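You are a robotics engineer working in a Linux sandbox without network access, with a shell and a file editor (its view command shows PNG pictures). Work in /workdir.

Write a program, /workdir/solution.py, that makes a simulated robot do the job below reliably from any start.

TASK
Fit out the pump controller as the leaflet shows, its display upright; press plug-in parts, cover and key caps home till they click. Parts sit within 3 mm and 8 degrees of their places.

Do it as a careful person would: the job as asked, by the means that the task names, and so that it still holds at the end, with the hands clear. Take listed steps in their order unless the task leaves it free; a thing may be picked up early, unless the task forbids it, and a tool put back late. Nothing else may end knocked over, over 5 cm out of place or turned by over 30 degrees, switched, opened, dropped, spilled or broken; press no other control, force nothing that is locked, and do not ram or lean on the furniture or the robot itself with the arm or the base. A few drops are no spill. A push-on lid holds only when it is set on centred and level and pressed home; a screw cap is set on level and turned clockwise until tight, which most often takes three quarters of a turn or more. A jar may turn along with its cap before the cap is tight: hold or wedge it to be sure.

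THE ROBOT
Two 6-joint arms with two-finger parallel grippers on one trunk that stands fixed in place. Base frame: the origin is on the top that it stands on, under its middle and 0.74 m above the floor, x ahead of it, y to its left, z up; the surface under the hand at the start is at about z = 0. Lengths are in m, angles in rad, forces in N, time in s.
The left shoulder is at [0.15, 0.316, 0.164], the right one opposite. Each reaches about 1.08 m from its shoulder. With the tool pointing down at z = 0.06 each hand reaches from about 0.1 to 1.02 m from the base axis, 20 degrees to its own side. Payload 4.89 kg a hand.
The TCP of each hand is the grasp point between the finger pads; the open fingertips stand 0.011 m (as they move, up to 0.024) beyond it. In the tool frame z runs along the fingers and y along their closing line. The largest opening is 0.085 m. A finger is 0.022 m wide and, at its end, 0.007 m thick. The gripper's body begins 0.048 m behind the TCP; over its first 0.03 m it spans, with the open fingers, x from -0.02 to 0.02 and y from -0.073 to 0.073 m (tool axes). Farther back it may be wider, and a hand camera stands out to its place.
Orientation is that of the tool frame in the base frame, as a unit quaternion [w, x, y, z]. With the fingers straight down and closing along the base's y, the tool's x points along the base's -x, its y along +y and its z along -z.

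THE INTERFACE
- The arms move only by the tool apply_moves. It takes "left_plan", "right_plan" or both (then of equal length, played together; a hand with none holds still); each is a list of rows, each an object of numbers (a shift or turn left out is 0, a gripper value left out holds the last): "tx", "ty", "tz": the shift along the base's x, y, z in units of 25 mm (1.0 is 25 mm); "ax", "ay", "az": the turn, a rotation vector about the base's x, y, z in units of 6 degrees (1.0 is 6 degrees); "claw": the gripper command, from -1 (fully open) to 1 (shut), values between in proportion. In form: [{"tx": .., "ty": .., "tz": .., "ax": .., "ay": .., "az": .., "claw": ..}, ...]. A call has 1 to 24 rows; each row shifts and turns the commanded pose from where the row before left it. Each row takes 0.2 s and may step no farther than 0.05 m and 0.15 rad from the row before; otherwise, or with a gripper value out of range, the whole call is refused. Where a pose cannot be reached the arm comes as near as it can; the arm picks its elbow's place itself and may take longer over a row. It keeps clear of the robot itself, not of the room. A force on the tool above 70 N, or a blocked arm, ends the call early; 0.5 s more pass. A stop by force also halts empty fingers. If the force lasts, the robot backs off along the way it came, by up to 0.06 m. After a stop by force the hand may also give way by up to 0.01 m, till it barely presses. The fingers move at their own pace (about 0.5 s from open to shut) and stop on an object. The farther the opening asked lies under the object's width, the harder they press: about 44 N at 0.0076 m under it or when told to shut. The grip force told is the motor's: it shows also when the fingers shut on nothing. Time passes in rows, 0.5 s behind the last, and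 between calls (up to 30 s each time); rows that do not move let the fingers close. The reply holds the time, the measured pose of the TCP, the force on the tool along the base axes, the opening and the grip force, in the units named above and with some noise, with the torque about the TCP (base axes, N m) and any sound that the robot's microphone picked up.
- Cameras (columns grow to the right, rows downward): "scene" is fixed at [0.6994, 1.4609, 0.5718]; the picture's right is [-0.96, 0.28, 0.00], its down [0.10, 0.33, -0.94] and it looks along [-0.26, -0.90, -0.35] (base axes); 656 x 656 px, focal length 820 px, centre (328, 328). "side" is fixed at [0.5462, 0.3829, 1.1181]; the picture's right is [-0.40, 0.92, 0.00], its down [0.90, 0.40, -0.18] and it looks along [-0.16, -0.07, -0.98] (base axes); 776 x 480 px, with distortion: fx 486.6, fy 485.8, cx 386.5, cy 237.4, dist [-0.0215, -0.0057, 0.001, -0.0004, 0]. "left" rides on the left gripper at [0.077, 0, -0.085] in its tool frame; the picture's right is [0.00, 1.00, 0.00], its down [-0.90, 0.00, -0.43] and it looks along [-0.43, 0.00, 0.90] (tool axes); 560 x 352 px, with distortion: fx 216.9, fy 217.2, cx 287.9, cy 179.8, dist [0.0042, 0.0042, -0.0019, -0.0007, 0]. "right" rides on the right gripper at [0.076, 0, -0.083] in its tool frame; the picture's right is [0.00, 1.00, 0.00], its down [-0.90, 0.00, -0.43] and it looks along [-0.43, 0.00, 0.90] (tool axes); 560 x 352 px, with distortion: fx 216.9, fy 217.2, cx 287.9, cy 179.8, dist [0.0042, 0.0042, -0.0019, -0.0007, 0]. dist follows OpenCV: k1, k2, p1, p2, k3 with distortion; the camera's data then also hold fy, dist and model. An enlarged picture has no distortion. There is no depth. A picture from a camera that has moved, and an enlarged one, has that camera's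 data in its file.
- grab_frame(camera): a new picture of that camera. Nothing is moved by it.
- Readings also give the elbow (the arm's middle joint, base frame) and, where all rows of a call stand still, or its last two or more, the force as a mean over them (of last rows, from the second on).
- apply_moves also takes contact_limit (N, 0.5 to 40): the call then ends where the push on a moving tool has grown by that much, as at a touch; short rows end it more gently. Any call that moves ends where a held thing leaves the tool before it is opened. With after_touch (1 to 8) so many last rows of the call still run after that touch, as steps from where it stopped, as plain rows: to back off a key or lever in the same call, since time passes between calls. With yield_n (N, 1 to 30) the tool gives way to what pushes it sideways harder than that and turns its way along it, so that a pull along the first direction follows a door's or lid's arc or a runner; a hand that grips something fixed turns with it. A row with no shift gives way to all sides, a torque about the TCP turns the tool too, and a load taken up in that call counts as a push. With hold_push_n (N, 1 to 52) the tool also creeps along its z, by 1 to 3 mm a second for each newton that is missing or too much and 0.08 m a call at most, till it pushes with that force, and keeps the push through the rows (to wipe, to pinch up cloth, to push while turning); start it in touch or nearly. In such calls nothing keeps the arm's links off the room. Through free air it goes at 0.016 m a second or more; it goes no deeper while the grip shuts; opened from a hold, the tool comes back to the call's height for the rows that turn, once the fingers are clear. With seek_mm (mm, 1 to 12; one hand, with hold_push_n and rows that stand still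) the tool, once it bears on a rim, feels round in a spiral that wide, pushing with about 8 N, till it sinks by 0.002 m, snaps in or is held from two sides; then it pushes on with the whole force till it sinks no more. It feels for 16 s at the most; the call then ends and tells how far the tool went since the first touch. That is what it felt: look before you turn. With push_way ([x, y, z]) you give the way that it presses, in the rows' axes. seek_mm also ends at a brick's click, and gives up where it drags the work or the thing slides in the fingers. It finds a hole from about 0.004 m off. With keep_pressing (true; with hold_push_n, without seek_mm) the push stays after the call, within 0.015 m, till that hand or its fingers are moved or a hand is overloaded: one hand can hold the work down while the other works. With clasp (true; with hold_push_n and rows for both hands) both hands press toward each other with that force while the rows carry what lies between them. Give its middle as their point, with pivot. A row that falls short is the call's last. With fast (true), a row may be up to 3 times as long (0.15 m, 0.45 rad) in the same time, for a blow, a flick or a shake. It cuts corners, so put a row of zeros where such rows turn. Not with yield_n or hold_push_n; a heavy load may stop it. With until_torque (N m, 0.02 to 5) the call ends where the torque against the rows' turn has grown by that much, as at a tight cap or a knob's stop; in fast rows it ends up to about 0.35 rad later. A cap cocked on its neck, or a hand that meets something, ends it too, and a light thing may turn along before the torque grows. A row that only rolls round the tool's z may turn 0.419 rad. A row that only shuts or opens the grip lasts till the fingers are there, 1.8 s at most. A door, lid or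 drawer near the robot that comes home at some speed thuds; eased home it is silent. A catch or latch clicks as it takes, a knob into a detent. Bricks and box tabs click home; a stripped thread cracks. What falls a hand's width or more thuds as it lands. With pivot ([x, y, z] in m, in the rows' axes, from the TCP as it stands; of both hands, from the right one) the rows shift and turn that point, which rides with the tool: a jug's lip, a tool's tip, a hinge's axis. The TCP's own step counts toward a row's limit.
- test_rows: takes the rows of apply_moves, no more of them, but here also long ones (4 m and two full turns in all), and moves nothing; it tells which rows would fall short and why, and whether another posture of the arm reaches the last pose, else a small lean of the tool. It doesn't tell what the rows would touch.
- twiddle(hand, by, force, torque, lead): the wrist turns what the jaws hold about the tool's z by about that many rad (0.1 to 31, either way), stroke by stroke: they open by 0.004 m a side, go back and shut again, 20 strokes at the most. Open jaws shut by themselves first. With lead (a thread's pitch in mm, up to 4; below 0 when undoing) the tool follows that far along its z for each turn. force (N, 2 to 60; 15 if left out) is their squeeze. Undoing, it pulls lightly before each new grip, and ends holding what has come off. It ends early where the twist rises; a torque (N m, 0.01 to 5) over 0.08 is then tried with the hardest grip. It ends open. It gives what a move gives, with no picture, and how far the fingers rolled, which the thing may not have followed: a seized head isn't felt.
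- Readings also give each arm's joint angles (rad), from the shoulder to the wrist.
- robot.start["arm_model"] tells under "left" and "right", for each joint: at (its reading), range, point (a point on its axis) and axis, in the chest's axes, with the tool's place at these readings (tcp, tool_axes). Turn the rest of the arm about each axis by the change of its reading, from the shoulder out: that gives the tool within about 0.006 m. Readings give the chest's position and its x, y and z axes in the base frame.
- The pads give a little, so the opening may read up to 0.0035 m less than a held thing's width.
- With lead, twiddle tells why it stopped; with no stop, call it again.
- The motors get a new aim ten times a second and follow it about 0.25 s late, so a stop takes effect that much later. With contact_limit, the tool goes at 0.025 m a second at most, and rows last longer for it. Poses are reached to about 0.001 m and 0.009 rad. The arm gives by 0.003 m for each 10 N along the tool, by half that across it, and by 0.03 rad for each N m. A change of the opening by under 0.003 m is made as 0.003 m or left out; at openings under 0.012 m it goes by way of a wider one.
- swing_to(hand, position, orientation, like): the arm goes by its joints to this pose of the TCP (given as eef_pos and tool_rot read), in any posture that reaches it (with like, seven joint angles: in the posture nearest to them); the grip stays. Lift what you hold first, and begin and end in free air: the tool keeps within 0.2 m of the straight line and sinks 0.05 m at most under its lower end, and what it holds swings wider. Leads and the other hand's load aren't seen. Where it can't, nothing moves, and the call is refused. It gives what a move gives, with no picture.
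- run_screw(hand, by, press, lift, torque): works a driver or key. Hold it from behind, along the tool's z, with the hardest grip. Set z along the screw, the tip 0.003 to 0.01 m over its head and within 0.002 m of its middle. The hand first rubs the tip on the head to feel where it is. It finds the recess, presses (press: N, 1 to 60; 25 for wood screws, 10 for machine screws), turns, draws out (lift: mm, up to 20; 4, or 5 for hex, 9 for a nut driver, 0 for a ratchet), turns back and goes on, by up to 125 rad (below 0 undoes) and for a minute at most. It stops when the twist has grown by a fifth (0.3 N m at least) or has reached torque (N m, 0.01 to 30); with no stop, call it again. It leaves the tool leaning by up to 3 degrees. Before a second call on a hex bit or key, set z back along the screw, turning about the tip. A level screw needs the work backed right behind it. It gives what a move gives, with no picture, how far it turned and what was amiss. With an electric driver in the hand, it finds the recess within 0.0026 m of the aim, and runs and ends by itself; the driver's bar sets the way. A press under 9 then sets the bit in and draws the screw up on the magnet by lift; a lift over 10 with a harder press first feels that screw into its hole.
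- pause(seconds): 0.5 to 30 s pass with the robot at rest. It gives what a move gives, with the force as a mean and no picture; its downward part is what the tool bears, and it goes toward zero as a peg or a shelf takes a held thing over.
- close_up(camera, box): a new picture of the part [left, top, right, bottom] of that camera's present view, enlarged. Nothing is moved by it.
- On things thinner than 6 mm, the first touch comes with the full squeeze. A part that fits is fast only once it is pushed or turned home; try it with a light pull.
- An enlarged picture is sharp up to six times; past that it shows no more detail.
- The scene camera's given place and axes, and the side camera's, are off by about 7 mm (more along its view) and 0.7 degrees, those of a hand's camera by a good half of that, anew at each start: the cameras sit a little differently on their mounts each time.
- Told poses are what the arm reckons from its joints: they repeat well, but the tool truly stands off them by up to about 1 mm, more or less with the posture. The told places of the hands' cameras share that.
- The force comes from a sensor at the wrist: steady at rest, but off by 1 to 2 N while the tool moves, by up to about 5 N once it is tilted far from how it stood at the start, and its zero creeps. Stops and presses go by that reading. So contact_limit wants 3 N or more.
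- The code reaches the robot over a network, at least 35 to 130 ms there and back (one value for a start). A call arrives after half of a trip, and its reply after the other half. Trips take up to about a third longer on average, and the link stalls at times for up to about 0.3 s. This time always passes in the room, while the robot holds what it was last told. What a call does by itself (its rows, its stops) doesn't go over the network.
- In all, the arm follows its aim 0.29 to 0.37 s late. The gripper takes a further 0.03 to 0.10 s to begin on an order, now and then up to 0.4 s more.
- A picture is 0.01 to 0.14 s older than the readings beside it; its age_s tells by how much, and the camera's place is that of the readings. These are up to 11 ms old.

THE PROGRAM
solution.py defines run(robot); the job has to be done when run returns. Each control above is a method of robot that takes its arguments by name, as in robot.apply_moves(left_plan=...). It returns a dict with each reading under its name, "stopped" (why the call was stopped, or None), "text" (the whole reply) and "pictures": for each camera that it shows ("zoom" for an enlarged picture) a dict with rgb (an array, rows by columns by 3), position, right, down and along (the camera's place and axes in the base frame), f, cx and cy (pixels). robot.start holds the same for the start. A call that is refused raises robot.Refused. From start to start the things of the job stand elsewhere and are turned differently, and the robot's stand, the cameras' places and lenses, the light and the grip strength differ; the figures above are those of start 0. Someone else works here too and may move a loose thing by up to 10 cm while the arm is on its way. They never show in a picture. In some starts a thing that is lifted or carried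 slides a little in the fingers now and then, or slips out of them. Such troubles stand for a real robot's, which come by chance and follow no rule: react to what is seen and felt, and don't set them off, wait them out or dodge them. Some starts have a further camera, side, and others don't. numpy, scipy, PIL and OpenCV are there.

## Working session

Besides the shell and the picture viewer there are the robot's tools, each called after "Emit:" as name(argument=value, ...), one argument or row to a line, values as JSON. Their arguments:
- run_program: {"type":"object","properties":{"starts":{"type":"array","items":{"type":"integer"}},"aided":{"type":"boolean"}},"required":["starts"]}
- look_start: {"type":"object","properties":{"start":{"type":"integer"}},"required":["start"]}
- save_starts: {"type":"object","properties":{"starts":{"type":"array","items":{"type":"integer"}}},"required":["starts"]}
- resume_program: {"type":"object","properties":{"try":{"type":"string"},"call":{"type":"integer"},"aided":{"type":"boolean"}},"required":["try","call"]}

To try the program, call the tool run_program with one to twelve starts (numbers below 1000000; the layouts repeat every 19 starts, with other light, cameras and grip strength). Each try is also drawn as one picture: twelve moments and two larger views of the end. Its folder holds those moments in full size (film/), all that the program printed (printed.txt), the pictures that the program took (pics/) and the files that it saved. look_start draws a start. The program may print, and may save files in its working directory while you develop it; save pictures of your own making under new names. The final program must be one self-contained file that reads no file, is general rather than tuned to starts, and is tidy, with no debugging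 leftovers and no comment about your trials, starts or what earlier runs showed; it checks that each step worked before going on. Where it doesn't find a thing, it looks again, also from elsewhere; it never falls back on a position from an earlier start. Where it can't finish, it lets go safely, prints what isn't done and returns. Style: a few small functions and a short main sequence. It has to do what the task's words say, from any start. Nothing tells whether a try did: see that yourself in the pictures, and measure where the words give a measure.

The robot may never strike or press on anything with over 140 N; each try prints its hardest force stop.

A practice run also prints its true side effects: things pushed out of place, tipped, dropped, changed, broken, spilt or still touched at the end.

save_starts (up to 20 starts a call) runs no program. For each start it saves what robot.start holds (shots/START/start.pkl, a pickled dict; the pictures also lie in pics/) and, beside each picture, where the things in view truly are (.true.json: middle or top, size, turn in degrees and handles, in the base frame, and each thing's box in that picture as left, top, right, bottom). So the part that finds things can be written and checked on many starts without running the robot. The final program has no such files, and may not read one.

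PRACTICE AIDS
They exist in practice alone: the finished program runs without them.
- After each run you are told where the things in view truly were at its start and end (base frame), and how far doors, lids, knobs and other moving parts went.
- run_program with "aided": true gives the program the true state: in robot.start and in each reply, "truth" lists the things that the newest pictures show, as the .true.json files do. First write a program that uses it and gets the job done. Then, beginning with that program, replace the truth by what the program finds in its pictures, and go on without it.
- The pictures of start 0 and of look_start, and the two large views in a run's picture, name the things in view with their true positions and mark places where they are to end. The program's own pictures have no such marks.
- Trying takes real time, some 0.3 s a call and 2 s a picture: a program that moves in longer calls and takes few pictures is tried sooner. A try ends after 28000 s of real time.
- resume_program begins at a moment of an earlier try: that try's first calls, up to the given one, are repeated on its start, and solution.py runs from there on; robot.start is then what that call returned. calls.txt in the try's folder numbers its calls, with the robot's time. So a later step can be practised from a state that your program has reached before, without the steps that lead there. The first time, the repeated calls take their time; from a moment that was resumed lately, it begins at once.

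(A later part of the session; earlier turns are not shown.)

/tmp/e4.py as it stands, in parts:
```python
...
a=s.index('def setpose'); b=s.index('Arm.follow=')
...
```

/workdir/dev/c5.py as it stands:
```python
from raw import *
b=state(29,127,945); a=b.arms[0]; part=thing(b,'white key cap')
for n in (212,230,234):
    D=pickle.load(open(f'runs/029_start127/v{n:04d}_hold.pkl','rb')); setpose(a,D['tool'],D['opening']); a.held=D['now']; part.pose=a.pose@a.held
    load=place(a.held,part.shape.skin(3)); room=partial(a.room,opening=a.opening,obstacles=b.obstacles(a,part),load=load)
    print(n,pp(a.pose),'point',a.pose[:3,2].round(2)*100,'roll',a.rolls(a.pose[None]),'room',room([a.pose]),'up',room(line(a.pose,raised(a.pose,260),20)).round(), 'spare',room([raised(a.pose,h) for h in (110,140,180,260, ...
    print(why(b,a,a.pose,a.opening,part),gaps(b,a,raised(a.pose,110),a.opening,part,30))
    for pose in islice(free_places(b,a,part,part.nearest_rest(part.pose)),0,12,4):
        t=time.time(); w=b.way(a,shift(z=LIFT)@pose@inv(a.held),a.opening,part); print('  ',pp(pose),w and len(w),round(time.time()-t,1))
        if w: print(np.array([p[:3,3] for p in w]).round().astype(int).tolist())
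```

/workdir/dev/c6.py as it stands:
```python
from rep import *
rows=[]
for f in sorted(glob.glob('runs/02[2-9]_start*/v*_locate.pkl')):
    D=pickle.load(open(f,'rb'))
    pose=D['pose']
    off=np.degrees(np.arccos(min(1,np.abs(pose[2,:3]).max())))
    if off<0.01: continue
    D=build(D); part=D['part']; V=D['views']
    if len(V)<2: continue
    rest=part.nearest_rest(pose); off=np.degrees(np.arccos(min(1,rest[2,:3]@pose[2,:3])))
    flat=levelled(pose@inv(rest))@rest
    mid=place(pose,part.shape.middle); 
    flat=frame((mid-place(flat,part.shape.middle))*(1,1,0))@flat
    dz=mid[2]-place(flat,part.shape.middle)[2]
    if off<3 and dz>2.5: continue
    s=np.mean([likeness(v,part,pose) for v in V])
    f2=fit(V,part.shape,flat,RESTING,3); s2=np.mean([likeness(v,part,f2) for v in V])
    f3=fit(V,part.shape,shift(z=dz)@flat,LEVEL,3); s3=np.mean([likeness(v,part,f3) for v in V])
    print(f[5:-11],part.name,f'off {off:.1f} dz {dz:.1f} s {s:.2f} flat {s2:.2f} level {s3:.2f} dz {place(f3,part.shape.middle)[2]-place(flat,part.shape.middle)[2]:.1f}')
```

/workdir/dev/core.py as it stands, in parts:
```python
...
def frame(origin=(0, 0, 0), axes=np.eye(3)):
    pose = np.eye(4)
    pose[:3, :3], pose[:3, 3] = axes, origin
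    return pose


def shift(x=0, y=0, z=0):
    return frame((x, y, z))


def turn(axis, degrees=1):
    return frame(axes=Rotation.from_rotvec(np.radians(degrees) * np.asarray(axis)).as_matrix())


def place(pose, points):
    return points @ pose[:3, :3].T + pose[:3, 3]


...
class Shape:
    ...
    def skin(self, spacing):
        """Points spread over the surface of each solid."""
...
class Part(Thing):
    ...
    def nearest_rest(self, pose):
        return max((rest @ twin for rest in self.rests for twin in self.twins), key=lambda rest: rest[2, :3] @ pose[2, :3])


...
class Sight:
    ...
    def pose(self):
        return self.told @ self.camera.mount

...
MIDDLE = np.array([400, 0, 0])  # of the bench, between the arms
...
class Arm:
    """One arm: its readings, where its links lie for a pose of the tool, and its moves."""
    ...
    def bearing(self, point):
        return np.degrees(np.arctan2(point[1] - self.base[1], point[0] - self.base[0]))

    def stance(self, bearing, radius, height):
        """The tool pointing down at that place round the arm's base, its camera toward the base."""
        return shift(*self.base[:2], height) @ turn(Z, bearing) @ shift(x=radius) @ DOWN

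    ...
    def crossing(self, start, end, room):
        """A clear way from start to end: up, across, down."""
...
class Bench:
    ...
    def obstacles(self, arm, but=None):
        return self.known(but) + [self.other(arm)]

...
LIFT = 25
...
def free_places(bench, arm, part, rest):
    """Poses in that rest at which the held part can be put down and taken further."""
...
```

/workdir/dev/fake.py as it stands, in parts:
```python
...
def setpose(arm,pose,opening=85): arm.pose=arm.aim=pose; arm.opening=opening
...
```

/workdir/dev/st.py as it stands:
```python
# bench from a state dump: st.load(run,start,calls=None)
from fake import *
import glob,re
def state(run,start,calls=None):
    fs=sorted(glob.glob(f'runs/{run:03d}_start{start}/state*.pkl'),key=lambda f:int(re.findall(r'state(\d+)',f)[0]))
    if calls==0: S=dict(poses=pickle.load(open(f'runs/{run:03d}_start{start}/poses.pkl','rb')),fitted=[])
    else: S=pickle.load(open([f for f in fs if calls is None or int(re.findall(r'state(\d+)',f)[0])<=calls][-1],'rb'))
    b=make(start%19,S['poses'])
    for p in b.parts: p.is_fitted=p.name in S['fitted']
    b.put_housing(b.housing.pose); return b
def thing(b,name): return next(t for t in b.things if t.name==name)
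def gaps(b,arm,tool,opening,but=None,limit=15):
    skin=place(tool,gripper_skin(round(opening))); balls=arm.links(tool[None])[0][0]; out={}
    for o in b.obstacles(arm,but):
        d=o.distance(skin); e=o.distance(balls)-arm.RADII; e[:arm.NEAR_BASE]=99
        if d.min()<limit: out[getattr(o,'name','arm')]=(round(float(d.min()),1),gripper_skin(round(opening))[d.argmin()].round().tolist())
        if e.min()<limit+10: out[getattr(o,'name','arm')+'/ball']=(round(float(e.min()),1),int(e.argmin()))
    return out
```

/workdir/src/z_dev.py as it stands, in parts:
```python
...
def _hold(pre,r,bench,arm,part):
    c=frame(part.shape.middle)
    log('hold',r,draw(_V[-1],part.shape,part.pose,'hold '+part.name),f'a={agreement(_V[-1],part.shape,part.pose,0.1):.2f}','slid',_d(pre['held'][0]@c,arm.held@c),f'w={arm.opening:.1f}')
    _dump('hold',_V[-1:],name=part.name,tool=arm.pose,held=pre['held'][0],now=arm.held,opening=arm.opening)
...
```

```bash
cd /workdir && python3 dev/c6.py
```

```text
022_start20/v0239 white key cap off 3.2 dz 4.2 s 0.89 flat 0.43 level 0.90 dz 4.1
022_start22/v0113 blue relay off 44.2 dz 84.5 s 0.16 flat 0.03 level 0.19 dz 85.0
022_start22/v0131 flow module off 24.4 dz 82.9 s 0.16 flat 0.03 level 0.23 dz 84.8
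022_start22/v0240 display off 8.5 dz 1.6 s 0.99 flat 0.68 level 0.64 dz 1.0
022_start24/v0253 white key cap off 44.2 dz 81.4 s 0.01 flat 0.08 level 0.09 dz 83.2
022_start27/v0167 cover off 6.1 dz 5.0 s 0.98 flat 0.54 level 0.79 dz 5.2
022_start27/v0219 red key cap off 0.0 dz 0.0 s 0.98 flat 1.00 level 1.00 dz 0.4
022_start33/v0113 black relay off 0.2 dz -0.4 s 0.89 flat 0.87 level 0.87 dz -0.3
023_start42/v0244 black relay off 9.1 dz 32.7 s 0.92 flat 0.32 level 0.71 dz 33.3
023_start42/v0451 black relay off 7.2 dz 26.8 s 0.30 flat 0.36 level 0.42 dz 29.6
023_start42/v0488 black relay off 3.2 dz 13.0 s 0.19 flat 0.16 level 0.22 dz 11.8
023_start42/v0552 black relay off 4.5 dz 13.3 s 0.29 flat 0.33 level 0.26 dz 16.9
023_start42/v0580 black relay off 5.7 dz 29.5 s 0.29 flat 0.27 level 0.40 dz 27.5
023_start42/v0603 black relay off 5.1 dz 11.3 s 0.37 flat 0.46 level 0.47 dz 6.9
023_start42/v0724 black relay off 3.3 dz 11.4 s 0.16 flat 0.16 level 0.21 dz 7.8
023_start42/v0734 black relay off 3.7 dz 3.7 s 0.08 flat 0.27 level 0.29 dz 2.9
023_start42/v0744 black relay off 7.1 dz 26.0 s 0.30 flat 0.00 level 0.46 dz 23.4
023_start50/v0053 grey plug off 3.8 dz 6.2 s 0.46 flat 0.53 level 0.53 dz 4.2
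023_start50/v0076 grey plug off 5.1 dz -1.2 s 0.46 flat 0.54 level 0.57 dz 1.3
023_start50/v0085 grey plug off 5.4 dz 4.5 s 0.19 flat 0.49 level 0.48 dz 3.4
023_start50/v0092 grey plug off 25.6 dz 5.6 s 0.83 flat 0.65 level 0.55 dz 2.6
023_start50/v0104 grey plug off 24.7 dz 5.1 s 0.92 flat 0.66 level 0.63 dz 4.9
023_start50/v0106 grey plug off 24.2 dz 5.7 s 0.92 flat 0.64 level 0.62 dz 6.6
023_start50/v0108 grey plug off 24.3 dz 7.1 s 0.19 flat 0.26 level 0.22 dz 4.5
023_start50/v0205 blue relay off 3.1 dz 26.1 s 0.37 flat 0.02 level 0.56 dz 21.1
023_start50/v0215 blue relay off 4.9 dz 25.8 s 0.64 flat 0.10 level 0.66 dz 25.9
023_start50/v0222 blue relay off 3.8 dz 25.8 s 0.45 flat 0.17 level 0.61 dz 28.1
023_start50/v0231 blue relay off 6.3 dz 26.9 s 0.24 flat 0.09 level 0.59 dz 27.9
023_start50/v0320 blue relay off 3.1 dz 26.0 s 0.35 flat 0.28 level 0.37 dz 25.5
023_start50/v0336 blue relay off 3.7 dz 25.8 s 0.39 flat 0.09 level 0.46 dz 24.4
023_start50/v0390 blue relay off 5.8 dz 17.1 s 0.32 flat 0.31 level 0.42 dz 20.0
023_start50/v0429 blue relay off 5.9 dz 25.5 s 0.55 flat 0.00 level 0.62 dz 24.2
023_start50/v0444 blue relay off 6.5 dz 23.1 s 0.20 flat 0.12 level 0.55 dz 24.9
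023_start50/v0449 blue relay off 4.2 dz 25.9 s 0.48 flat 0.20 level 0.50 dz 26.1
023_start50/v0458 blue relay off 6.2 dz 19.5 s 0.29 flat 0.12 level 0.47 dz 14.9
023_start50/v0468 blue relay off 7.7 dz 26.1 s 0.61 flat 0.14 level 0.72 dz 25.2
023_start50/v0482 blue relay off 4.8 dz 25.5 s 0.52 flat 0.09 level 0.64 dz 25.7
023_start50/v0487 blue relay off 4.6 dz 25.8 s 0.57 flat 0.15 level 0.55 dz 27.1
023_start50/v0499 blue relay off 4.9 dz 20.9 s 0.37 flat 0.09 level 0.51 dz 18.5
023_start50/v0541 blue relay off 7.2 dz 26.0 s 0.44 flat 0.18 level 0.49 dz 27.5
023_start50/v0592 blue relay off 4.8 dz 27.1 s 0.42 flat 0.20 level 0.44 dz 27.0
023_start50/v0609 blue relay off 3.8 dz 25.6 s 0.30 flat 0.10 level 0.44 dz 23.9
023_start50/v0663 blue relay off 5.3 dz 16.7 s 0.32 flat 0.31 level 0.37 dz 18.1
023_start50/v0681 blue relay off 4.7 dz 25.6 s 0.64 flat 0.10 level 0.65 dz 25.8
023_start50/v0707 blue relay off 4.3 dz 26.1 s 0.51 flat 0.13 level 0.56 dz 27.4
023_start50/v0717 blue relay off 5.5 dz 25.9 s 0.51 flat 0.00 level 0.61 dz 24.9
023_start50/v0758 blue relay off 3.4 dz 27.1 s 0.36 flat 0.17 level 0.43 dz 28.7
023_start50/v0766 blue relay off 5.5 dz 27.1 s 0.38 flat 0.00 level 0.62 dz 23.1
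023_start50/v0831 blue relay off 5.8 dz 24.7 s 0.43 flat 0.06 level 0.54 dz 25.5
023_start50/v0840 blue relay off 3.5 dz 25.8 s 0.28 flat 0.11 level 0.47 dz 23.9
023_start50/v0897 blue relay off 5.9 dz 25.7 s 0.40 flat 0.28 level 0.54 dz 24.5
023_start50/v0967 blue relay off 4.7 dz 25.6 s 0.54 flat 0.09 level 0.55 dz 25.3
023_start50/v0972 blue relay off 3.9 dz 25.5 s 0.57 flat 0.19 level 0.50 dz 26.2
023_start50/v0985 blue relay off 5.8 dz 25.6 s 0.43 flat 0.16 level 0.53 dz 27.2
023_start50/v1105 display off 3.7 dz 26.7 s 0.31 flat 0.41 level 0.34 dz 24.2
023_start50/v1111 display off 6.4 dz 12.2 s 0.11 flat 0.20 level 0.16 dz 14.0
023_start50/v1127 display off 3.4 dz 27.0 s 0.34 flat 0.32 level 0.27 dz 28.5
023_start50/v1172 display off 5.7 dz 12.0 s 0.16 flat 0.18 level 0.16 dz 13.5
023_start50/v1278 display off 3.2 dz 27.1 s 0.39 flat 0.14 level 0.44 dz 27.5
023_start50/v1413 display off 9.4 dz 28.0 s 0.34 flat 0.16 level 0.44 dz 28.6
023_start50/v1441 display off 9.5 dz 27.6 s 0.40 flat 0.15 level 0.40 dz 28.4
023_start50/v1487 display off 9.7 dz 27.4 s 0.53 flat 0.23 level 0.37 dz 28.4
023_start50/v1574 display off 9.5 dz 11.9 s 0.22 flat 0.20 level 0.21 dz 10.3
023_start50/v1712 display off 9.7 dz 26.9 s 0.35 flat 0.21 level 0.43 dz 29.3
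023_start50/v1745 display off 9.4 dz 27.8 s 0.42 flat 0.15 level 0.40 dz 28.4
023_start50/v1783 display off 5.4 dz 12.0 s 0.12 flat 0.14 level 0.22 dz 13.0
023_start50/v2124 white key cap off 7.3 dz 0.5 s 0.84 flat 0.90 level 0.89 dz 0.3
023_start50/v2132 white key cap off 0.0 dz 0.0 s 0.96 flat 0.94 level 0.96 dz 0.4
023_start50/v2467 white key cap off 5.1 dz 6.1 s 0.36 flat 0.53 level 0.47 dz 5.7
023_start50/v2609 white key cap off 3.0 dz 5.1 s 0.30 flat 0.45 level 0.36 dz 3.6
023_start50/v2798 white key cap off 3.9 dz 5.3 s 0.36 flat 0.52 level 0.48 dz 2.6
023_start50/v2819 white key cap off 4.8 dz 5.8 s 0.41 flat 0.53 level 0.43 dz 6.5
024_start105/v0104 blue relay off 14.2 dz 80.3 s 0.19 flat 0.18 level 0.26 dz 81.0
024_start105/v0244 yellow key cap off 28.1 dz 83.7 s 0.11 flat 0.05 level 0.20 dz 90.6
024_start108/v0153 black relay off 0.2 dz -0.5 s 0.74 flat 0.77 level 0.79 dz -0.4
024_start108/v0157 black relay off 1.5 dz -0.2 s 0.66 flat 0.81 level 0.91 dz -0.3
024_start110/v0130 black relay off 0.0 dz -0.8 s 0.63 flat 0.89 level 0.88 dz 0.1
024_start111/v0098 black relay off 6.8 dz 27.2 s 0.54 flat 0.37 level 0.50 dz 27.2
024_start111/v0145 green plug off 39.2 dz 84.2 s 0.14 flat 0.01 level 0.23 dz 86.2
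024_start111/v0274 display off 8.9 dz 2.0 s 1.00 flat 0.65 level 0.69 dz 2.6
024_start112/v0082 green plug off 51.2 dz 80.3 s 0.25 flat 0.19 level 0.24 dz 80.3
024_start112/v0115 flow module off 0.0 dz -0.0 s 0.08 flat 0.10 level 0.09 dz 0.6
026_start112/v0006 cover off 28.4 dz 24.2 s 0.98 flat 0.45 level 0.42 dz 23.1
027_start112/v0008 cover off 28.5 dz 24.4 s 0.97 flat 0.43 level 0.40 dz 24.8
029_start122/v0220 red key cap off 0.0 dz 0.0 s 0.95 flat 1.00 level 1.00 dz 0.7
029_start124/v0127 yellow fuse off 0.1 dz 1.9 s 0.15 flat 0.12 level 0.22 dz 1.1
029_start126/v0196 black key cap off 6.6 dz 0.7 s 0.95 flat 0.96 level 0.94 dz 0.7
029_start127/v0043 grey plug off 9.0 dz 82.4 s 0.11 flat 0.11 level 0.16 dz 83.4
029_start127/v0181 black key cap off 0.0 dz 0.0 s 0.93 flat 0.93 level 0.93 dz 0.5
029_start127/v0192 white key cap off 0.0 dz 0.0 s 0.54 flat 0.68 level 0.72 dz 0.7
029_start127/v0206 white key cap off 0.3 dz 2.5 s 0.70 flat 0.69 level 0.71 dz 1.0
029_start127/v0210 white key cap off 6.2 dz 0.4 s 0.92 flat 0.96 level 0.93 dz 0.4
029_start127/v0214 white key cap off 6.1 dz 0.9 s 0.57 flat 0.68 level 0.63 dz 0.7
029_start127/v0236 white key cap off 0.1 dz -0.3 s 0.61 flat 0.71 level 0.67 dz 0.5
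029_start127/v0250 white key cap off 6.0 dz 0.3 s 0.96 flat 0.94 level 0.94 dz 0.3
029_start127/v0254 white key cap off 5.7 dz 0.8 s 0.70 flat 0.71 level 0.68 dz 0.3
029_start127/v0268 white key cap off 0.1 dz 1.9 s 0.61 flat 0.74 level 0.69 dz 0.5
029_start127/v0272 white key cap off 0.4 dz 0.9 s 0.72 flat 0.68 level 0.68 dz 0.7
029_start127/v0276 white key cap off 0.4 dz 1.6 s 0.54 flat 0.68 level 0.67 dz 0.5
029_start127/v0310 white key cap off 14.6 dz 5.7 s 0.33 flat 0.40 level 0.39 dz 4.1
029_start128/v0040 grey plug off 0.0 dz -0.0 s 0.02 flat 0.04 level 0.05 dz 3.5
029_start129/v0168 black key cap off 6.7 dz -1.0 s 0.86 flat 0.70 level 0.83 dz -1.1
029_start129/v0212 red key cap off 0.0 dz 0.0 s 0.66 flat 0.74 level 0.76 dz 0.4
029_start130/v0164 display off 9.1 dz 2.2 s 0.99 flat 0.65 level 0.69 dz 2.8
```

```bash
cd /workdir && grep -n -i "black key cap" runs/029_start129/log.txt | cut -c1-260 | head -30; grep -n "MISHAP" runs/029_start*/log.txt | cut -c1-200
```

```text
20:[141|99] identify #18 OK [('black relay', 0.83), ('black key cap', 0.59), ('display', 0.44), ('capacitor', 0.42)] (664.5,490.3,7.0) +x off=0.0 yaw=83.5 2.1s
21:[141|100] identify #19 OK [('display', 0.99), ('capacitor', 0.5), ('black key cap', 0.49)] (515.5,150.9,-0.0) +z off=0.0 yaw=174.9 1.7s
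22:[141|101] identify #20 OK [('capacitor', 0.84), ('grey plug', 0.48), ('black key cap', 0.41), ('white key cap', 0.41)] (229.9,230.8,0.0) +z off=0.0 yaw=-67.1 1.9s
29:[141|108] identify #27 no [('black key cap', 0.68)] (192.0,-37.3,6.0) +x off=0.0 yaw=141.9 0.5s
30:[141|109] identify #28 no [('black key cap', 0.43)] (509.5,294.6,6.0) +x off=0.0 yaw=105.0 0.5s
37:[170|121] identify #35 no [('black key cap', 0.44)] (147.6,646.6,-0.0) +z off=0.0 yaw=-37.5 0.4s
38:[170|122] identify #36 no [('black key cap', 0.37)] (90.7,587.7,6.0) +x off=0.0 yaw=44.9 0.4s
39:[170|123] identify #37 no [('black key cap', 0.23)] (107.6,604.1,6.0) +x off=0.0 yaw=44.6 0.4s
40:[170|124] identify #38 no [('black key cap', 0.44)] (76.6,573.8,6.0) +x off=0.0 yaw=-135.7 0.4s
42:[184|130] identify #40 OK [('black key cap', 0.87)] (172.0,-21.0,6.0) +x off=0.0 yaw=-42.0 0.5s
220:[1174|809] locate black key cap left True ['#167', '#168'] [0.94, 0.77] (171.6,-21.8,5.3) +x off=21.6 yaw=-39.9 moved [-0.4, -0.8, -0.7] [17.3, -12.9, 1.7]
221:[1174|809] seating_plan black key cap left False 0.0s
224:[1194|818] take black key cap left #169 a=0.97 seen [-0.2, -1.0, 0.0] [-0.0, -0.0, -0.4] width 24.1/12/24 tool (193.8,-43.6,23.8) +x off=34.6 yaw=135.0 held None
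225:[1208|827] locate black key cap left True ['#170', '#171'] [0.9, 0.73] (171.7,-23.0,6.0) +x off=0.0 yaw=-39.4 moved [0.2, -0.2, 0.6] [-17.5, 12.6, 1.2]
226:[1208|827] seating_plan black key cap left False 0.0s
227:[1230|839] take black key cap left #172 a=1.00 seen [0.2, -0.2, 0.0] [0.0, 0.0, -0.9] width 12.3/12/24 tool (195.4,-42.2,53.6) +x off=34.7 yaw=139.5 held [-1.5, 0.0, 1.6] [0.2, -0.2, 0.3]
230:[1246|848] put black key cap (331.8,22.9,-0.2) +z off=0.3 yaw=150.0
231:[1255|855] locate black key cap left True ['#174', '#175'] [0.88, 0.93] (331.3,23.0,0.0) +z off=0.0 yaw=149.2 moved [-0.4, 0.1, 0.2] [0.1, -0.3, -0.8]
232:[1270|866] take black key cap left #176 a=0.88 seen [0.2, -0.2, 0.0] [0.0, 0.0, 0.0] width 11.9/12/24 tool (331.5,21.0,68.5) -z off=0.1 yaw=134.2 held [0.6, -0.0, -0.2] [0.1, 0.1, 0.0]
239:[1286|878] DONE black key cap cpu 150
runs/029_start123/log.txt:196:[974|691] MISHAP in put_down stopped in row 10 (left hand): the held thing left the tool; the commanded pose is now the measured one
runs/029_start123/log.txt:205:[1021|724] MISHAP in put_down stopped in row 4 (left hand): the held thing left the tool; the commanded pose is now the measured one
runs/029_start126/log.txt:137:[641|464] MISHAP in put_down stopped in row 17 (left hand): the held thing left the tool; the commanded pose is now the measured one
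runs/029_start126/log.txt:243:[1253|880] MISHAP in take stopped in row 2 (left hand): the held thing left the tool; the commanded pose is now the measured one
runs/029_start127/log.txt:46:[192|147] MISHAP in put_down stopped in row 19 (left hand): the held thing left the tool; the commanded pose is now the measured one
runs/029_start127/log.txt:238:[1295|887] MISHAP in put_down stopped in row 2 (left hand): the held thing left the tool; the commanded pose is now the measured one
runs/029_start128/log.txt:42:[192|139] MISHAP in take the fingers missed it
runs/029_start129/log.txt:223:[1194|818] MISHAP in take the fingers met something
runs/029_start130/log.txt:179:[915|665] MISHAP in take the fingers missed it
runs/029_start131/log.txt:67:[308|214] MISHAP in take it does not lie as expected
runs/029_start131/log.txt:180:[977|654] MISHAP in put_down stopped in row 2 (left hand): the held thing left the tool; the commanded pose is now the measured one
```

```bash
cd /workdir && sed -n 38,50p runs/029_start128/log.txt | cut -c1-240; echo; sed -n 175,186p runs/029_start130/log.txt | cut -c1-240; echo; sed -n 63,72p runs/029_start131/log.txt | cut -c1-240; echo; sed -n 236,330p runs/029_start127/log.txt | grep -v identify | cut -c1-220
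```

```text
[156|119] SURVEY missing []
[167|127] locate grey plug left True ['#36', '#37'] [0.98, 0.98] (561.9,236.7,7.0) +x off=0.0 yaw=-147.2 moved [0.1, -0.4, 0.0] [0.0, 0.0, 0.1]
[167|127] seating_plan grey plug left False 0.0s
[167|129] carrying_plan grey plug left True 6.4s
[192|139] MISHAP in take the fingers missed it
[192|139] take grey plug left #38 a=0.99 seen [-0.0, -0.1, -0.0] [-0.0, -0.0, -0.5] width 41.0/29/41 tool (547.9,230.5,28.0) -z off=9.9 yaw=-58.1 held None
[200|147] locate grey plug left False ['#39', '#40'] [0.01, 0.03] (561.9,236.5,7.0) +x off=0.0 yaw=-147.7 moved [0.0, 0.0, 0.0] [0.0, 0.0, 0.0]
[207|150] wide #41 left (549.8,228.4,301.2) -z off=0.0 yaw=-141.2
[207|151] identify #42 OK [('grey plug', 0.94)] (519.8,170.4,6.1) +x off=1.8 yaw=-147.2 2.3s
[217|158] locate grey plug left True ['#43', '#44'] [0.98, 0.88] (519.6,170.7,7.0) +x off=0.0 yaw=-146.5 moved [-0.3, 0.4, 2.0] [1.4, 1.9, 0.5]
[217|158] seating_plan grey plug left False 0.0s
[217|160] carrying_plan grey plug left True 5.1s
[235|169] take grey plug left #45 a=0.98 seen [0.5, 0.3, -0.0] [0.0, -0.0, -0.6] width 28.9/29/41 tool (507.1,165.0,52.8) -z off=10.1 yaw=-57.2 held [-1.0, 0.0, 0.1] [0.3, -0.2, -0.1]

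[885|646] DONE yellow fuse cpu 126
[893|653] locate red fuse left True ['#133', '#134'] [1.0, 0.96] (362.4,417.2,6.0) +x off=0.0 yaw=132.9 moved [-0.3, -0.1, 0.0] [-0.0, 0.0, 0.5]
[893|653] seating_plan red fuse left False 0.0s
[893|655] carrying_plan red fuse left True 4.7s
[915|665] MISHAP in take the fingers missed it
[915|665] take red fuse left #135 a=1.00 seen [-0.0, -0.3, -0.0] [0.0, 0.0, -0.5] width 34.0/22/34 tool (355.0,424.0,27.6) -z off=10.3 yaw=132.5 held None
[923|673] locate red fuse left False ['#136', '#137'] [0.02, 0.03] (362.4,416.9,6.0) +x off=0.0 yaw=132.4 moved [0.0, 0.0, 0.0] [0.0, 0.0, 0.0]
[929|676] wide #138 left (358.4,427.2,299.4) -z off=0.1 yaw=61.3
[929|677] identify #139 OK [('red fuse', 1.0)] (315.0,370.5,5.0) +x off=1.0 yaw=132.5 2.0s
[938|684] locate red fuse left True ['#140', '#141'] [1.0, 0.97] (314.2,371.2,6.0) +x off=0.0 yaw=131.7 moved [-0.6, 0.9, 1.8] [0.7, 0.7, -0.8]
[938|684] seating_plan red fuse left False 0.0s
[938|686] carrying_plan red fuse left True 4.5s

[290|200] proud #57 -0.22818477772822732 a=1.00 
[290|200] DONE grey plug cpu 48
[298|207] locate orange plug left True ['#58', '#59'] [1.0, 1.0] (616.1,258.7,7.0) +x off=0.0 yaw=106.9 moved [-0.5, 0.6, 0.0] [0.0, 0.0, 0.9]
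[298|207] seating_plan orange plug left False 0.0s
[308|214] MISHAP in take it does not lie as expected
[308|214] take orange plug left #60 a=0.09 seen [0.0, -1.8, 0.0] [0.0, -0.0, -0.2] width 30.7/19/31 tool (601.4,307.3,64.9) -z off=34.9 yaw=107.0 held None
[318|222] locate orange plug left False ['#61', '#62'] [0.05, 0.04] (616.1,256.8,7.0) +x off=0.0 yaw=106.7 moved [0.0, 0.0, 0.0] [0.0, 0.0, 0.0]
[325|225] wide #63 left (611.7,271.2,299.5) -z off=0.2 yaw=134.8
[325|226] identify #64 OK [('orange plug', 1.0)] (580.5,211.1,4.6) +x off=0.9 yaw=91.2 2.0s
[336|233] locate orange plug left True ['#65', '#66'] [0.96, 0.97] (580.6,211.3,7.0) +x off=0.0 yaw=90.6 moved [0.1, 0.4, 3.7] [-0.3, 0.8, -0.5]

[1294|886] hold True #179 a=0.96 slid [-0.1, 0.1, -0.1] [0.0, 0.0, -0.0] w=12.5
[1295|887]   send {} stopped: the held thing left the tool; the commanded p heard: None F [1.0, -0.1, 1.9] part in housing (169.2,92.7,26.8) +x off=0.2 yaw=-74.8 []
[1295|887] MISHAP in put_down stopped in row 2 (left hand): the held thing left the tool; the commanded pose is now the measured one
[1306|895] locate black key cap left True ['#180', '#181'] [0.93, 0.93] (337.7,6.0,6.0) +x off=15.0 yaw=157.1 moved [21.2, -3.3, -20.8] [-13.4, 6.8, 6.9]
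[1306|895] seating_plan black key cap left False 0.0s
[1325|906] take black key cap left #182 a=0.91 seen [0.3, -0.2, 0.1] [-0.0, -0.0, -0.1] width 12.0/12/24 tool (315.8,15.1,55.3) -z off=34.8 yaw=156.9 held [0.8, 0.1, 0.3] [-0.3, -0.2, -0.1]
[1333|910] hold True #183 a=0.90 slid [1.8, 0.1, -3.9] [-0.0, 0.0, -0.0] w=12.0
[1338|913]   send {'contact_limit': 3} stopped: the force on the tool changed by as much as w heard: None F [1.4, -0.3, 6.2] part in housing (171.5,80.3,3.3) +z off=0.2 yaw=104.9 []
[1340|915] put black key cap (306.1,16.5,3.3) +z off=0.2 yaw=-30.2
[1349|922] locate black key cap left True ['#184', '#185'] [0.9, 0.9] (305.0,18.0,0.0) +z off=0.0 yaw=-30.4 moved [-1.2, 1.5, -3.3] [0.2, 0.0, -0.2]
[1362|933] take black key cap left #186 a=0.88 seen [-0.2, -0.1, 0.0] [0.0, 0.0, -0.0] width 12.5/12/24 tool (303.2,16.6,68.6) -z off=0.3 yaw=134.8 held [0.0, -0.0, -0.1] [0.0, -0.2, 0.3]
[1364|936] hold True #187 a=0.80 slid [-0.5, 0.2, -0.2] [-0.5, -0.0, -0.0] w=12.5
[1364|937] housing #188 [-0.4, 0.6, 0.0] [0.0, 0.0, 0.3]
[1373|941]   send {'hold_push_n': 33, 'seek_mm': 3} stopped:  it sank and bears again, or is held from two heard: snap F [1.0, -0.3, 2.3] part in housing (74.9,-33.8,43.5) +z off=0.6 yaw=120.4 [[0.0004, 0.0, -0.001]]
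[1375|944] housing #189 [0.1, -0.2, 0.0] [0.0, 0.0, -0.3]
[1375|945] proud #190 1.3385300468948742 a=0.74 
[1375|945] DONE black key cap cpu 221
[1390|953] locate white key cap left False ['#191', '#192'] [0.66, 0.46] (-15.6,81.7,6.0) +x off=0.0 yaw=-131.6 moved [0.0, 0.0, 0.0] [0.0, 0.0, 0.0]
[1410|956] wide #193 left (-180.0,240.7,299.6) -z off=0.2 yaw=-83.2
[1418|964] wide #199 left (-254.6,72.0,299.5) -z off=0.1 yaw=-72.3
[1438|974] locate white key cap left False ['#201', '#202'] [0.44, 0.41] (-14.8,80.1,9.1) +x off=0.1 yaw=-131.3 moved [0.0, 0.0, 0.0] [0.0, 0.0, 0.0]
[1464|978] wide #203 left (119.9,125.4,300.2) -z off=0.1 yaw=161.7
[1479|987] locate white key cap left False ['#205', '#206'] [0.91, 0.48] (-13.8,82.2,8.5) +x off=0.3 yaw=-131.4 moved [0.0, 0.0, 0.0] [0.0, 0.0, 0.0]
[1492|991] wide #207 left (-180.2,239.8,298.9) -z off=0.0 yaw=96.6
[1502|999] locate white key cap left True ['#209', '#210'] [0.91, 0.93] (-14.5,81.4,6.2) +x off=8.9 yaw=-131.3 moved [16.8, 18.7, -0.7] [-4.9, -5.7, 176.2]
[1502|999] seating_plan white key cap left False 0.0s
[1502|1001] carrying_plan white key cap left True 4.6s
[1524|1011] take white key cap left #211 a=0.90 seen [-0.1, 0.7, 0.0] [0.0, -0.0, -0.4] width 26.0/26/38 tool (-32.6,80.7,52.0) -z off=40.8 yaw=138.7 held [-0.6, -0.1, -0.6] [-0.2, -0.2, -0.1]
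[1558|1015] hold True #212 a=1.00 slid [-0.2, -0.1, -0.1] [-0.0, -0.0, 0.0] w=26.0
[1564|1018]   send {'contact_limit': 3} stopped:  the force on the tool changed by as much as  heard: None F [-0.3, -1.9, 0.6] part in housing (352.8,-192.3,6.8) +x off=8.9 yaw=3.4 []
[1566|1020] put white key cap (-15.1,81.4,6.8) +x off=8.9 yaw=-131.6
[1581|1028] locate white key cap left False ['#213', '#214'] [0.59, 0.52] (-15.1,81.4,6.8) +x off=8.9 yaw=-131.6 moved [0.0, 0.0, 0.0] [0.0, 0.0, 0.0]
[1600|1031] wide #215 left (-179.3,240.6,299.6) -z off=0.3 yaw=-83.0
[1607|1039] wide #221 left (-253.4,71.9,300.3) -z off=0.4 yaw=-72.2
[1627|1049] locate white key cap left False ['#223', '#224'] [0.6, 0.5] (-17.0,80.9,9.3) +x off=0.1 yaw=-131.2 moved [0.0, 0.0, 0.0] [0.0, 0.0, 0.0]
[1650|1053] wide #225 left (121.5,126.3,300.1) -z off=0.2 yaw=161.7
[1666|1062] locate white key cap left True ['#227', '#228'] [0.94, 0.5] (-15.9,81.6,6.0) +x off=0.0 yaw=-131.9 moved [17.7, 18.3, -2.2] [-0.4, -0.3, 179.7]
[1666|1062] seating_plan white key cap left False 0.0s
[1666|1064] carrying_plan white key cap left True 5.2s
[1687|1073] take white key cap left #229 a=0.94 seen [0.2, 0.4, 0.0] [0.0, -0.0, -0.3] width 26.0/26/38 tool (-34.5,82.2,51.3) -z off=43.9 yaw=-42.4 held [0.6, 0.0, 0.4] [0.3, 0.1, -0.2]
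[1721|1077] hold True #230 a=1.00 slid [-0.3, 0.0, -0.2] [-0.1, 0.0, 0.2] w=26.0
[1727|1080]   send {'contact_limit': 3} stopped:  the force on the tool changed by as much as  heard: None F [-0.9, -2.3, 0.7] part in housing (352.6,-193.0,6.0) +x off=0.1 yaw=3.2 []
[1729|1082] put white key cap (-15.5,82.1,6.0) +x off=0.1 yaw=-131.8
[1744|1090] locate white key cap left True ['#231', '#232'] [0.91, 0.5] (-14.7,81.1,6.0) -y off=0.0 yaw=-136.2 moved [0.8, -0.9, 0.0] [-62.6, -64.7, -3.5]
[1744|1090] seating_plan white key cap left False 0.0s
[1744|1092] carrying_plan white key cap left True 10.2s
[1776|1101] take white key cap left #233 a=0.84 seen [-0.1, 0.5, 0.0] [0.0, -0.0, 2.1] width 26.5/26/38 tool (-31.6,80.1,52.5) -z off=35.3 yaw=-44.1 held [0.1, 0.0, -0.5] [0.3, -0.2, -0.2]
[1776|1102] REFUSED left (296.0,21.8,52.5) -z off=35.2 yaw=-30.2
[1776|1103] REFUSED left (341.5,-27.4,52.5) -z off=35.2 yaw=149.8
[1776|1104] REFUSED left (337.5,-31.3,52.5) -z off=35.2 yaw=119.8
[1776|1105] REFUSED left (341.6,-16.5,52.5) -z off=35.2 yaw=-150.2
[1776|1106] REFUSED left (337.7,-12.5,52.5) -z off=35.2 yaw=-120.2
[1776|1107] REFUSED left (322.7,-27.2,52.5) -z off=35.2 yaw=29.8
[1776|1108] REFUSED left (326.8,-12.4,52.5) -z off=35.2 yaw=-60.2
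[1776|1109] REFUSED left (322.8,-16.3,52.5) -z off=35.2 yaw=-30.2
[1776|1110] REFUSED left (300.5,-21.4,52.5) -z off=35.2 yaw=119.8
[1776|1111] REFUSED left (295.0,-22.8,52.5) -z off=35.2 yaw=89.8
[1776|1112] REFUSED left (304.6,-6.6,52.5) -z off=35.2 yaw=-150.2
[1776|1113] REFUSED left (289.6,-21.3,52.5) -z off=35.2 yaw=59.8
[1776|1114] REFUSED left (300.7,-2.6,52.5) -z off=35.2 yaw=-120.2
[1776|1115] REFUSED left (285.8,-6.4,52.5) -z off=35.2 yaw=-30.2
[1776|1116] REFUSED left (375.7,-4.7,52.5) -z off=35.2 yaw=119.8
[1776|1117] REFUSED left (360.9,-0.6,52.5) -z off=35.2 yaw=29.8
[1776|1118] REFUSED left (359.5,4.9,52.5) -z off=35.2 yaw=-0.2
[1776|1119] REFUSED left (290.2,-49.6,52.5) -z off=35.2 yaw=119.8
[1776|1120] REFUSED left (284.8,-51.0,52.5) -z off=35.2 yaw=89.8
[1776|1121] REFUSED left (295.7,-40.2,52.5) -z off=35.2 yaw=179.8
[1776|1122] REFUSED left (279.4,-49.5,52.5) -z off=35.2 yaw=59.8
[1776|1123] REFUSED left (294.3,-34.8,52.5) -z off=35.2 yaw=-150.2
[1776|1124] REFUSED left (290.4,-30.8,52.5) -z off=35.2 yaw=-120.2
[1776|1125] REFUSED left (275.5,-34.6,52.5) -z off=35.2 yaw=-30.2
[1776|1126] REFUSED left (337.3,-3.2,52.5) -z off=35.2 yaw=89.8
[1776|1127] REFUSED left (327.9,2.3,52.5) -z off=35.2 yaw=29.8
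[1776|1128] REFUSED left (326.5,7.8,52.5) -z off=35.2 yaw=-0.2
[1776|1129] REFUSED left (328.0,13.2,52.5) -z off=35.2 yaw=-30.2
[1776|1130] REFUSED left (332.3,-60.9,52.5) -z off=35.2 yaw=119.8
[1776|1131] REFUSED left (336.3,-56.9,52.5) -z off=35.2 yaw=149.8
[1776|1132] REFUSED left (336.4,-46.1,52.5) -z off=35.2 yaw=-150.2
[1776|1133] REFUSED left (332.5,-42.0,52.5) -z off=35.2 yaw=-120.2
[1776|1134] REFUSED left (317.6,-45.9,52.5) -z off=35.2 yaw=-30.2
```

```bash
cd /workdir && cp -r src src_bak_c8 && cat dev/raw.py | head -40; cat dev/fake.py; cat dev/ed.py; cat dev/plan2.py; python3 dev/c5.py 2>&1 | cut -c1-400
```

```text
# views from the raw pictures of a run: raw.views(run,start,first,last)
from st import *
import json
from rep import zoom,sheet
def views(b,run,start,first,last,cams=None):
    d=f'runs/{run:03d}_start{start}'; out=[]
    if cams is None:
        fs=sorted(glob.glob(d+'/state*.pkl'),key=lambda f:int(re.findall(r'state(\d+)',f)[0])); cams=pickle.load(open(fs[-1],'rb'))['cams']
    for a in b.arms:
        for side,mount,mat in cams:
            if side==a.side: a.camera.mount,a.camera.mat=mount,mat
    for f in sorted(glob.glob(d+'/pics/*_zoom.json'),key=lambda f:int(re.findall(r'(\d+)_zoom',f)[0])):
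        n=int(re.findall(r'(\d+)_zoom',f)[0])
        if not first<=n<=last: continue
        P=json.load(open(f)); P['rgb']=cv2.imread(f[:-4]+'png')[...,::-1]
        told=frame(1000*np.array(P['position']),Rotation.from_matrix(np.column_stack([P['right'],P['down'],P['along']])).as_matrix())
        a=b.arms[0]; tool=told@inv(a.camera.on_tool); setpose(a,tool,0)
        v=View(b.sight(a,tool),P); v.n=n; v.tool=tool; out.append(v)
    return out
def pp(pose):
    up=pose[2,:3]; k=np.abs(up).argmax(); h=pose[:3,0] if k==2 else pose[:3,2]
    return f"({pose[0,3]:.1f},{pose[1,3]:.1f},{pose[2,3]:.1f}) {'+-'[int(up[k]<0)]}{'xyz'[k]} off={np.degrees(np.arccos(min(1,abs(up[k])))):.1f} yaw={np.degrees(np.arctan2(h[1],h[0])):.1f}"
import sys,pickle,os,copy,time; sys.path.insert(0,'/workdir'); sys.path.insert(0,'/workdir/dev'); os.chdir('/workdir')
import core; from core import *
np.set_printoptions(precision=1,suppress=True,linewidth=200)
class Fake:
    def __init__(s,start): s.start=pickle.load(open(f'shots/{start}/start.pkl','rb'))
    def test_rows(s,**k): return {}
def setpose(arm,pose,opening=85): arm.pose=arm.aim=pose; arm.opening=opening
Arm.follow=lambda self,poses:setpose(self,poses[-1],self.opening)
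Arm.send=lambda self,poses,**k:setpose(self,poses[-1],self.opening) if poses else None
Arm.grip=lambda self,o:setpose(self,self.pose,o)
def make(start,poses):
    b=Bench(Fake(start))
    for t in b.things: t.pose=poses.get(t.name)
    b.put_housing(b.housing.pose); c=b.housing.centre(); b.arms.sort(key=lambda a:norm(a.base-c))
    for a in b.arms: setpose(a,a.stance(a.bearing(a.pose[:3,3]),360,400))
    make_way(b,b.arms[0]); setpose(b.arms[0],lookouts(b.arms[0],c,100)[0]); return b
def why(b,arm,tool,opening,but=None):
    return {getattr(o,'name','arm'):round(float(g),1) for o in b.obstacles(arm,but) for g in [arm.room([tool],opening,[o])[0]] if g<arm.room([tool],opening,[])[0]-1e-6 and g<5}, arm.room([tool],opening,[])[0].round(1)
def sub(p,*pairs):
    p='/workdir/src/'+p+'.py'; s=open(p).read()
    for a,b in pairs:
        assert a in s,(p,a); s=s.replace(a,b)
    open(p,'w').write(s)
def between(p,a,b,new):
    p='/workdir/src/'+p+'.py'; s=open(p).read(); i=s.index(a); j=s.index(b,i) if b else len(s)
    open(p,'w').write(s[:i]+new+s[j:])
# offline planning test: real surveyed layouts (S) or random ones (rS)
from st import *
from plan import layout
def real(s):
    fs=[f for f in glob.glob('runs/*/poses.pkl') if int(re.findall(r'start(\d+)',f)[0])%19==s and int(f[5:8])>=14]
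    if not fs: return None
    P=pickle.load(open(max(fs),'rb')); L=layout(s)
    return {k:P.get(k) if P.get(k) is not None else L[k] for k in L}
def random_layout(seed):
    rng=np.random.default_rng(seed); have=[s for s in range(19) if real(s)]; s=rng.choice(have); P=real(s)
    b=make(s,P); H=P['housing']
    for p in b.parts: p.pose=None
    Ls=[layout(k) for k in range(19) if (k==2)==(s==2)]
    for p in [b.parts[10]]+b.parts:
        while p.pose is None:
            L=Ls[rng.integers(len(Ls))]; names=['cover'] if p.name=='cover' else [n for n in L if n not in ('cover','housing','leaflet') and 'holder' not in n] if s==2 else [n for n in L if (('cap' in n or n=='display') and 'cap' in p.name or p.name=='display' and 'cap' in n or n==p.name)]
            src=L.get(names[rng.integers(len(names))])
            if src is None: continue
            xy=(H@inv(L['housing'])@src)[:2,3]+rng.normal(0,25,2)
            rest=p.rests[0] if p.name in('cover','display','capacitor') else p.rests[1]
            pose=shift(*xy)@turn(Z,rng.uniform(0,360))@rest; pts=place(pose,p.shape.skin(5))
            if min(t.distance(pts).min() for t in b.known())>15 and min(norm((pts-a.base)[:,:2],axis=1).min() for a in b.arms)>110 and place(inv(P['leaflet']),pts)[:,1].max()<0 or 0: p.pose=pose
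            elif p.name=='cover' and min(t.distance(pts).min() for t in b.known())>15: p.pose=pose
    return s,{t.name:t.pose for t in b.things}
def moved_layout(seed):
    rng=np.random.default_rng(seed)
    while True:
        s=int(rng.integers(19)); P=real(s); H=P['housing']
        G=shift(rng.uniform(330,520),rng.uniform(-330,330))@turn(Z,rng.choice([-45,-90,-135,-60,-120])); P={k:G@inv(H)@v for k,v in P.items()}
        T={t.name:t for t in [housing(),*furnishings(),*parts_in_order()]}; ok=True
        for k,v in P.items():
            pts=place(v,T[k].shape.skin(T[k].shape.size.max()/6)); d=[norm(pts[:,:2]-[60,y],axis=1) for y in (420,-420)]
            if min(d[0].min(),d[1].min())<(250 if k=='leaflet' else 130) or MAST.distance(pts).min()<25 or pts[:,0].min()<20 or (k!='leaflet' and min(d[0].mean(),d[1].mean())>800): ok=False
        if ok: print('   ',seed,G[:2,3].round(),round(heading_of(G)),end=' '); return s,P
def sim(tag,only=None):
    s,P=random_layout(int(tag[1:])) if tag[0]=='r' else moved_layout(int(tag[1:])) if tag[0]=='m' else (int(tag),real(int(tag)))
    if P is None: return
    b=make(s,P); out=[]; t0=time.process_time()
    Bench.look=lambda b,a,*k:b.sight(a,a.pose)
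    for part in b.parts:
        steps=''; arm=b.arms[0]; t1=time.process_time()
        if only and part.name!=only: part.is_fitted=True; b.put_housing(b.housing.pose); continue
        if only: return b,part
        at=part.centre().round()[:2]
        try:
            for k in range(5):
                arm=b.arms[0]; n=len(close_views(b,arm,part))
                if n<2: steps+=f'v{n}'
                plan=seating_plan(b,arm,part)
                if plan:
                    g,seat=plan; setpose(arm,shift(z=LIFT)@part.pose@g.hand,g.width); arm.held=inv(g.hand)
                    if not b.go(arm,shift(z=entry_height(b,part,seat)+14)@b.housing.pose@seat@g.hand,part): raise Mishap('no way to seat')
                    setpose(arm,b.housing.pose@seat@g.hand@shift(z=-BACK),g.width+5); arm.held=None; part.is_fitted=True; b.put_housing(b.housing.pose); steps+='S'; break
                plan=carrying_plan(b,arm,part)
                if not plan:
                    arm=b.arms[1]; make_way(b,arm); n=len(close_views(b,arm,part)); plan=carrying_plan(b,arm,part); steps+='h'+(f'v{n}' if n<2 else '')
                if not plan: raise Mishap('no grip')
                g,rest=plan; part.tried.append(part.pose@g.hand); setpose(arm,shift(z=LIFT)@part.pose@g.hand,g.width); arm.held=inv(g.hand)
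                for pose in islice(free_places(b,arm,part,rest),40):
                    if b.go(arm,shift(z=LIFT)@pose@g.hand,part): break
                else: pose=part.pose; steps+='(back)'
                part.pose=pose; setpose(arm,pose@g.hand@shift(z=-BACK),g.width+12); arm.held=None
                steps+=('U' if rest[2,2]>.9 else 'L')+('' if g.opening-g.width>6 else "'")
                make_way(b,b.arms[0])
            else: raise Mishap('loop')
        except Mishap as e:
            steps+=f'!{e} {part.name}@{at}'; part.is_fitted=True; b.put_housing(b.housing.pose)
            for a in b.arms: a.held=None; setpose(a,a.stance(a.bearing(a.pose[:3,3]) if a is b.arms[0] else 45*-a.sense,360,400))
            make_way(b,b.arms[0])
        dt=time.process_time()-t1
        out.append(steps+(f'({dt:.0f}s)' if dt>10 else ''))
    print(tag,f'L{s}' if tag[0]=='r' else '',' '.join(out),f'{time.process_time()-t0:.0f}s',flush=True)
if __name__=='__main__':
    for s in sys.argv[1:]: sim(s)
212 (-32.6,80.7,53.0) -z off=40.9 yaw=138.9 point [ 48. -44. -76.] roll [-58.2] room [-2.8] up [-1.  8. 18. 20. 20. 20. 20. 20. 20. 20. 20.] spare [ 8. 15. 15. 15. 15.]
({'mast': -2.8}, np.float64(28.3)) {'mast': (19.6, [-11.0, -20.0, 24.0])}
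   (288.6,-0.7,6.0) +x off=15.0 yaw=-60.0 None 2.8
   (298.9,27.5,6.0) +x off=15.0 yaw=-60.0 None 2.8
   (273.6,-33.6,6.0) +x off=15.0 yaw=-30.0 None 4.2
230 (-34.7,81.9,51.8) -z off=43.9 yaw=-42.4 point [ 51. -47. -72.] roll [121.3] room [1.6] up [2. 6. 6. 6. 6. 6. 6. 6. 6. 6. 6.] spare [6. 6. 6. 6. 6.]
({'mast': 1.6}, np.float64(27.8)) {'mast': (20.5, [11.0, 20.0, 24.0]), 'mast/ball': (16.5, 18)}
   (283.9,-18.4,6.0) +x off=0.0 yaw=30.0 None 4.1
   (288.6,-0.7,6.0) +x off=0.0 yaw=-60.0 None 3.3
   (320.9,-28.4,6.0) +x off=0.0 yaw=30.0 None 4.6
234 (-31.4,79.8,53.1) -z off=35.2 yaw=-44.1 point [ 41. -40. -82.] roll [127.] room [-5.7] up [-3.  7. 17. 19. 19. 19. 19. 19. 19. 19. 19.] spare [ 8. 13. 13. 13. 13.]
({'mast': -5.7}, np.float64(28.1)) {'mast': (19.5, [11.0, 20.0, 24.0]), 'mast/ball': (33.5, 18)}
   (283.9,-18.4,6.0) -y off=0.0 yaw=30.0 44 2.7
[[-31, 120, 75], [-31, 160, 96], [-31, 200, 118], [-31, 210, 123], [-26, 200, 123], [-19, 190, 122], [-12, 181, 122], [-5, 172, 121], [4, 163, 121], [13, 154, 120], [22, 146, 120], [32, 138, 119], [43, 130, 119], [54, 123, 118], [66, 116, 118], [78, 110, 117], [91, 104, 117], [104, 98, 117], [117, 94, 116], [132, 90, 116], [146, 86, 115], [161, 83, 115], [176, 81, 114], [192, 79, 114], [208, 78, 1
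   (306.4,-18.4,6.0) -y off=0.0 yaw=150.0 55 3.4
[[-31, 120, 75], [-31, 160, 96], [-31, 200, 118], [-31, 210, 123], [-26, 200, 123], [-19, 190, 122], [-12, 181, 122], [-5, 172, 121], [4, 163, 121], [13, 154, 120], [22, 146, 120], [32, 138, 119], [43, 130, 119], [54, 123, 118], [66, 116, 118], [78, 110, 117], [91, 104, 117], [104, 98, 117], [117, 94, 116], [132, 90, 116], [146, 86, 115], [161, 83, 115], [176, 81, 114], [192, 79, 114], [208, 78, 1
   (363.9,16.1,6.0) -y off=0.0 yaw=-60.0 53 2.9
[[-31, 120, 75], [-31, 160, 96], [-31, 200, 118], [-31, 210, 123], [-26, 200, 123], [-19, 190, 122], [-12, 181, 122], [-5, 172, 121], [4, 163, 121], [13, 154, 120], [22, 146, 120], [32, 138, 119], [43, 130, 119], [54, 123, 118], [66, 116, 118], [78, 110, 117], [91, 104, 117], [104, 98, 117], [117, 94, 116], [132, 90, 116], [146, 86, 115], [161, 83, 115], [176, 81, 114], [192, 79, 114], [208, 78, 1
```

```bash
cd /workdir && cat > dev/c7.py <<'EOF'
from raw import *
b=state(29,127,945); a=b.arms[0]; part=thing(b,'white key cap')
def detours(self,start,end):
    def drawn_in(point,radius=420): return self.stance(self.bearing(point), radius, 0)
    def turned(tool):
        angle = np.clip(self.bearing(MIDDLE) - self.bearing(tool[:3, 3]), -30, 30)
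        return frame(self.base) @ turn(Z, angle) @ frame(-self.base) @ tool
    s,e=start[:3,3],end[:3,3]
    return OPT(self,start,end,drawn_in,turned,s,e)
Arm.detours=detours
opts={'300':lambda self,start,end,d,t,s,e:[[d(s,300),d(e,300)]],
      '300s':lambda self,start,end,d,t,s,e:[[d(s,300)]],
      '260':lambda self,start,end,d,t,s,e:[[d(s,260),d(e,260)]],
      'up':lambda self,start,end,d,t,s,e:[[frame(d(s,300)[:3,3],start[:3,:3]),d(e,300)]],
      }
for n in (212,230,234):
    D=pickle.load(open(f'runs/029_start127/v{n:04d}_hold.pkl','rb')); setpose(a,D['tool'],D['opening']); a.held=D['now']; part.pose=a.pose@a.held
    setpose(a,shift(z=LIFT)@a.pose,D['opening'])
    load=place(a.held,part.shape.skin(3)); room=partial(a.room,opening=a.opening,obstacles=b.obstacles(a,part),load=load)
    OPT=opts['300']
    places=list(islice(free_places(b,a,part,part.nearest_rest(part.pose)),0,12,4))
    for k,OPT in opts.items():
        print(n,k,[ (w and len(w)) for pose in places for w in [a.crossing(a.pose,shift(z=LIFT)@pose@inv(a.held),room)]])
EOF
python3 dev/c7.py
```

```text
212 300 [None, 43, 39]
212 300s [None, None, None]
212 260 [None, 44, None]
212 up [None, 36, 32]
230 300 [50, 38, 42]
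230 300s [None, None, None]
230 260 [50, 39, 42]
230 up [52, 40, 44]
234 300 [None, None, None]
234 300s [None, None, None]
234 260 [None, None, None]
234 up [52, 40, 36]
```

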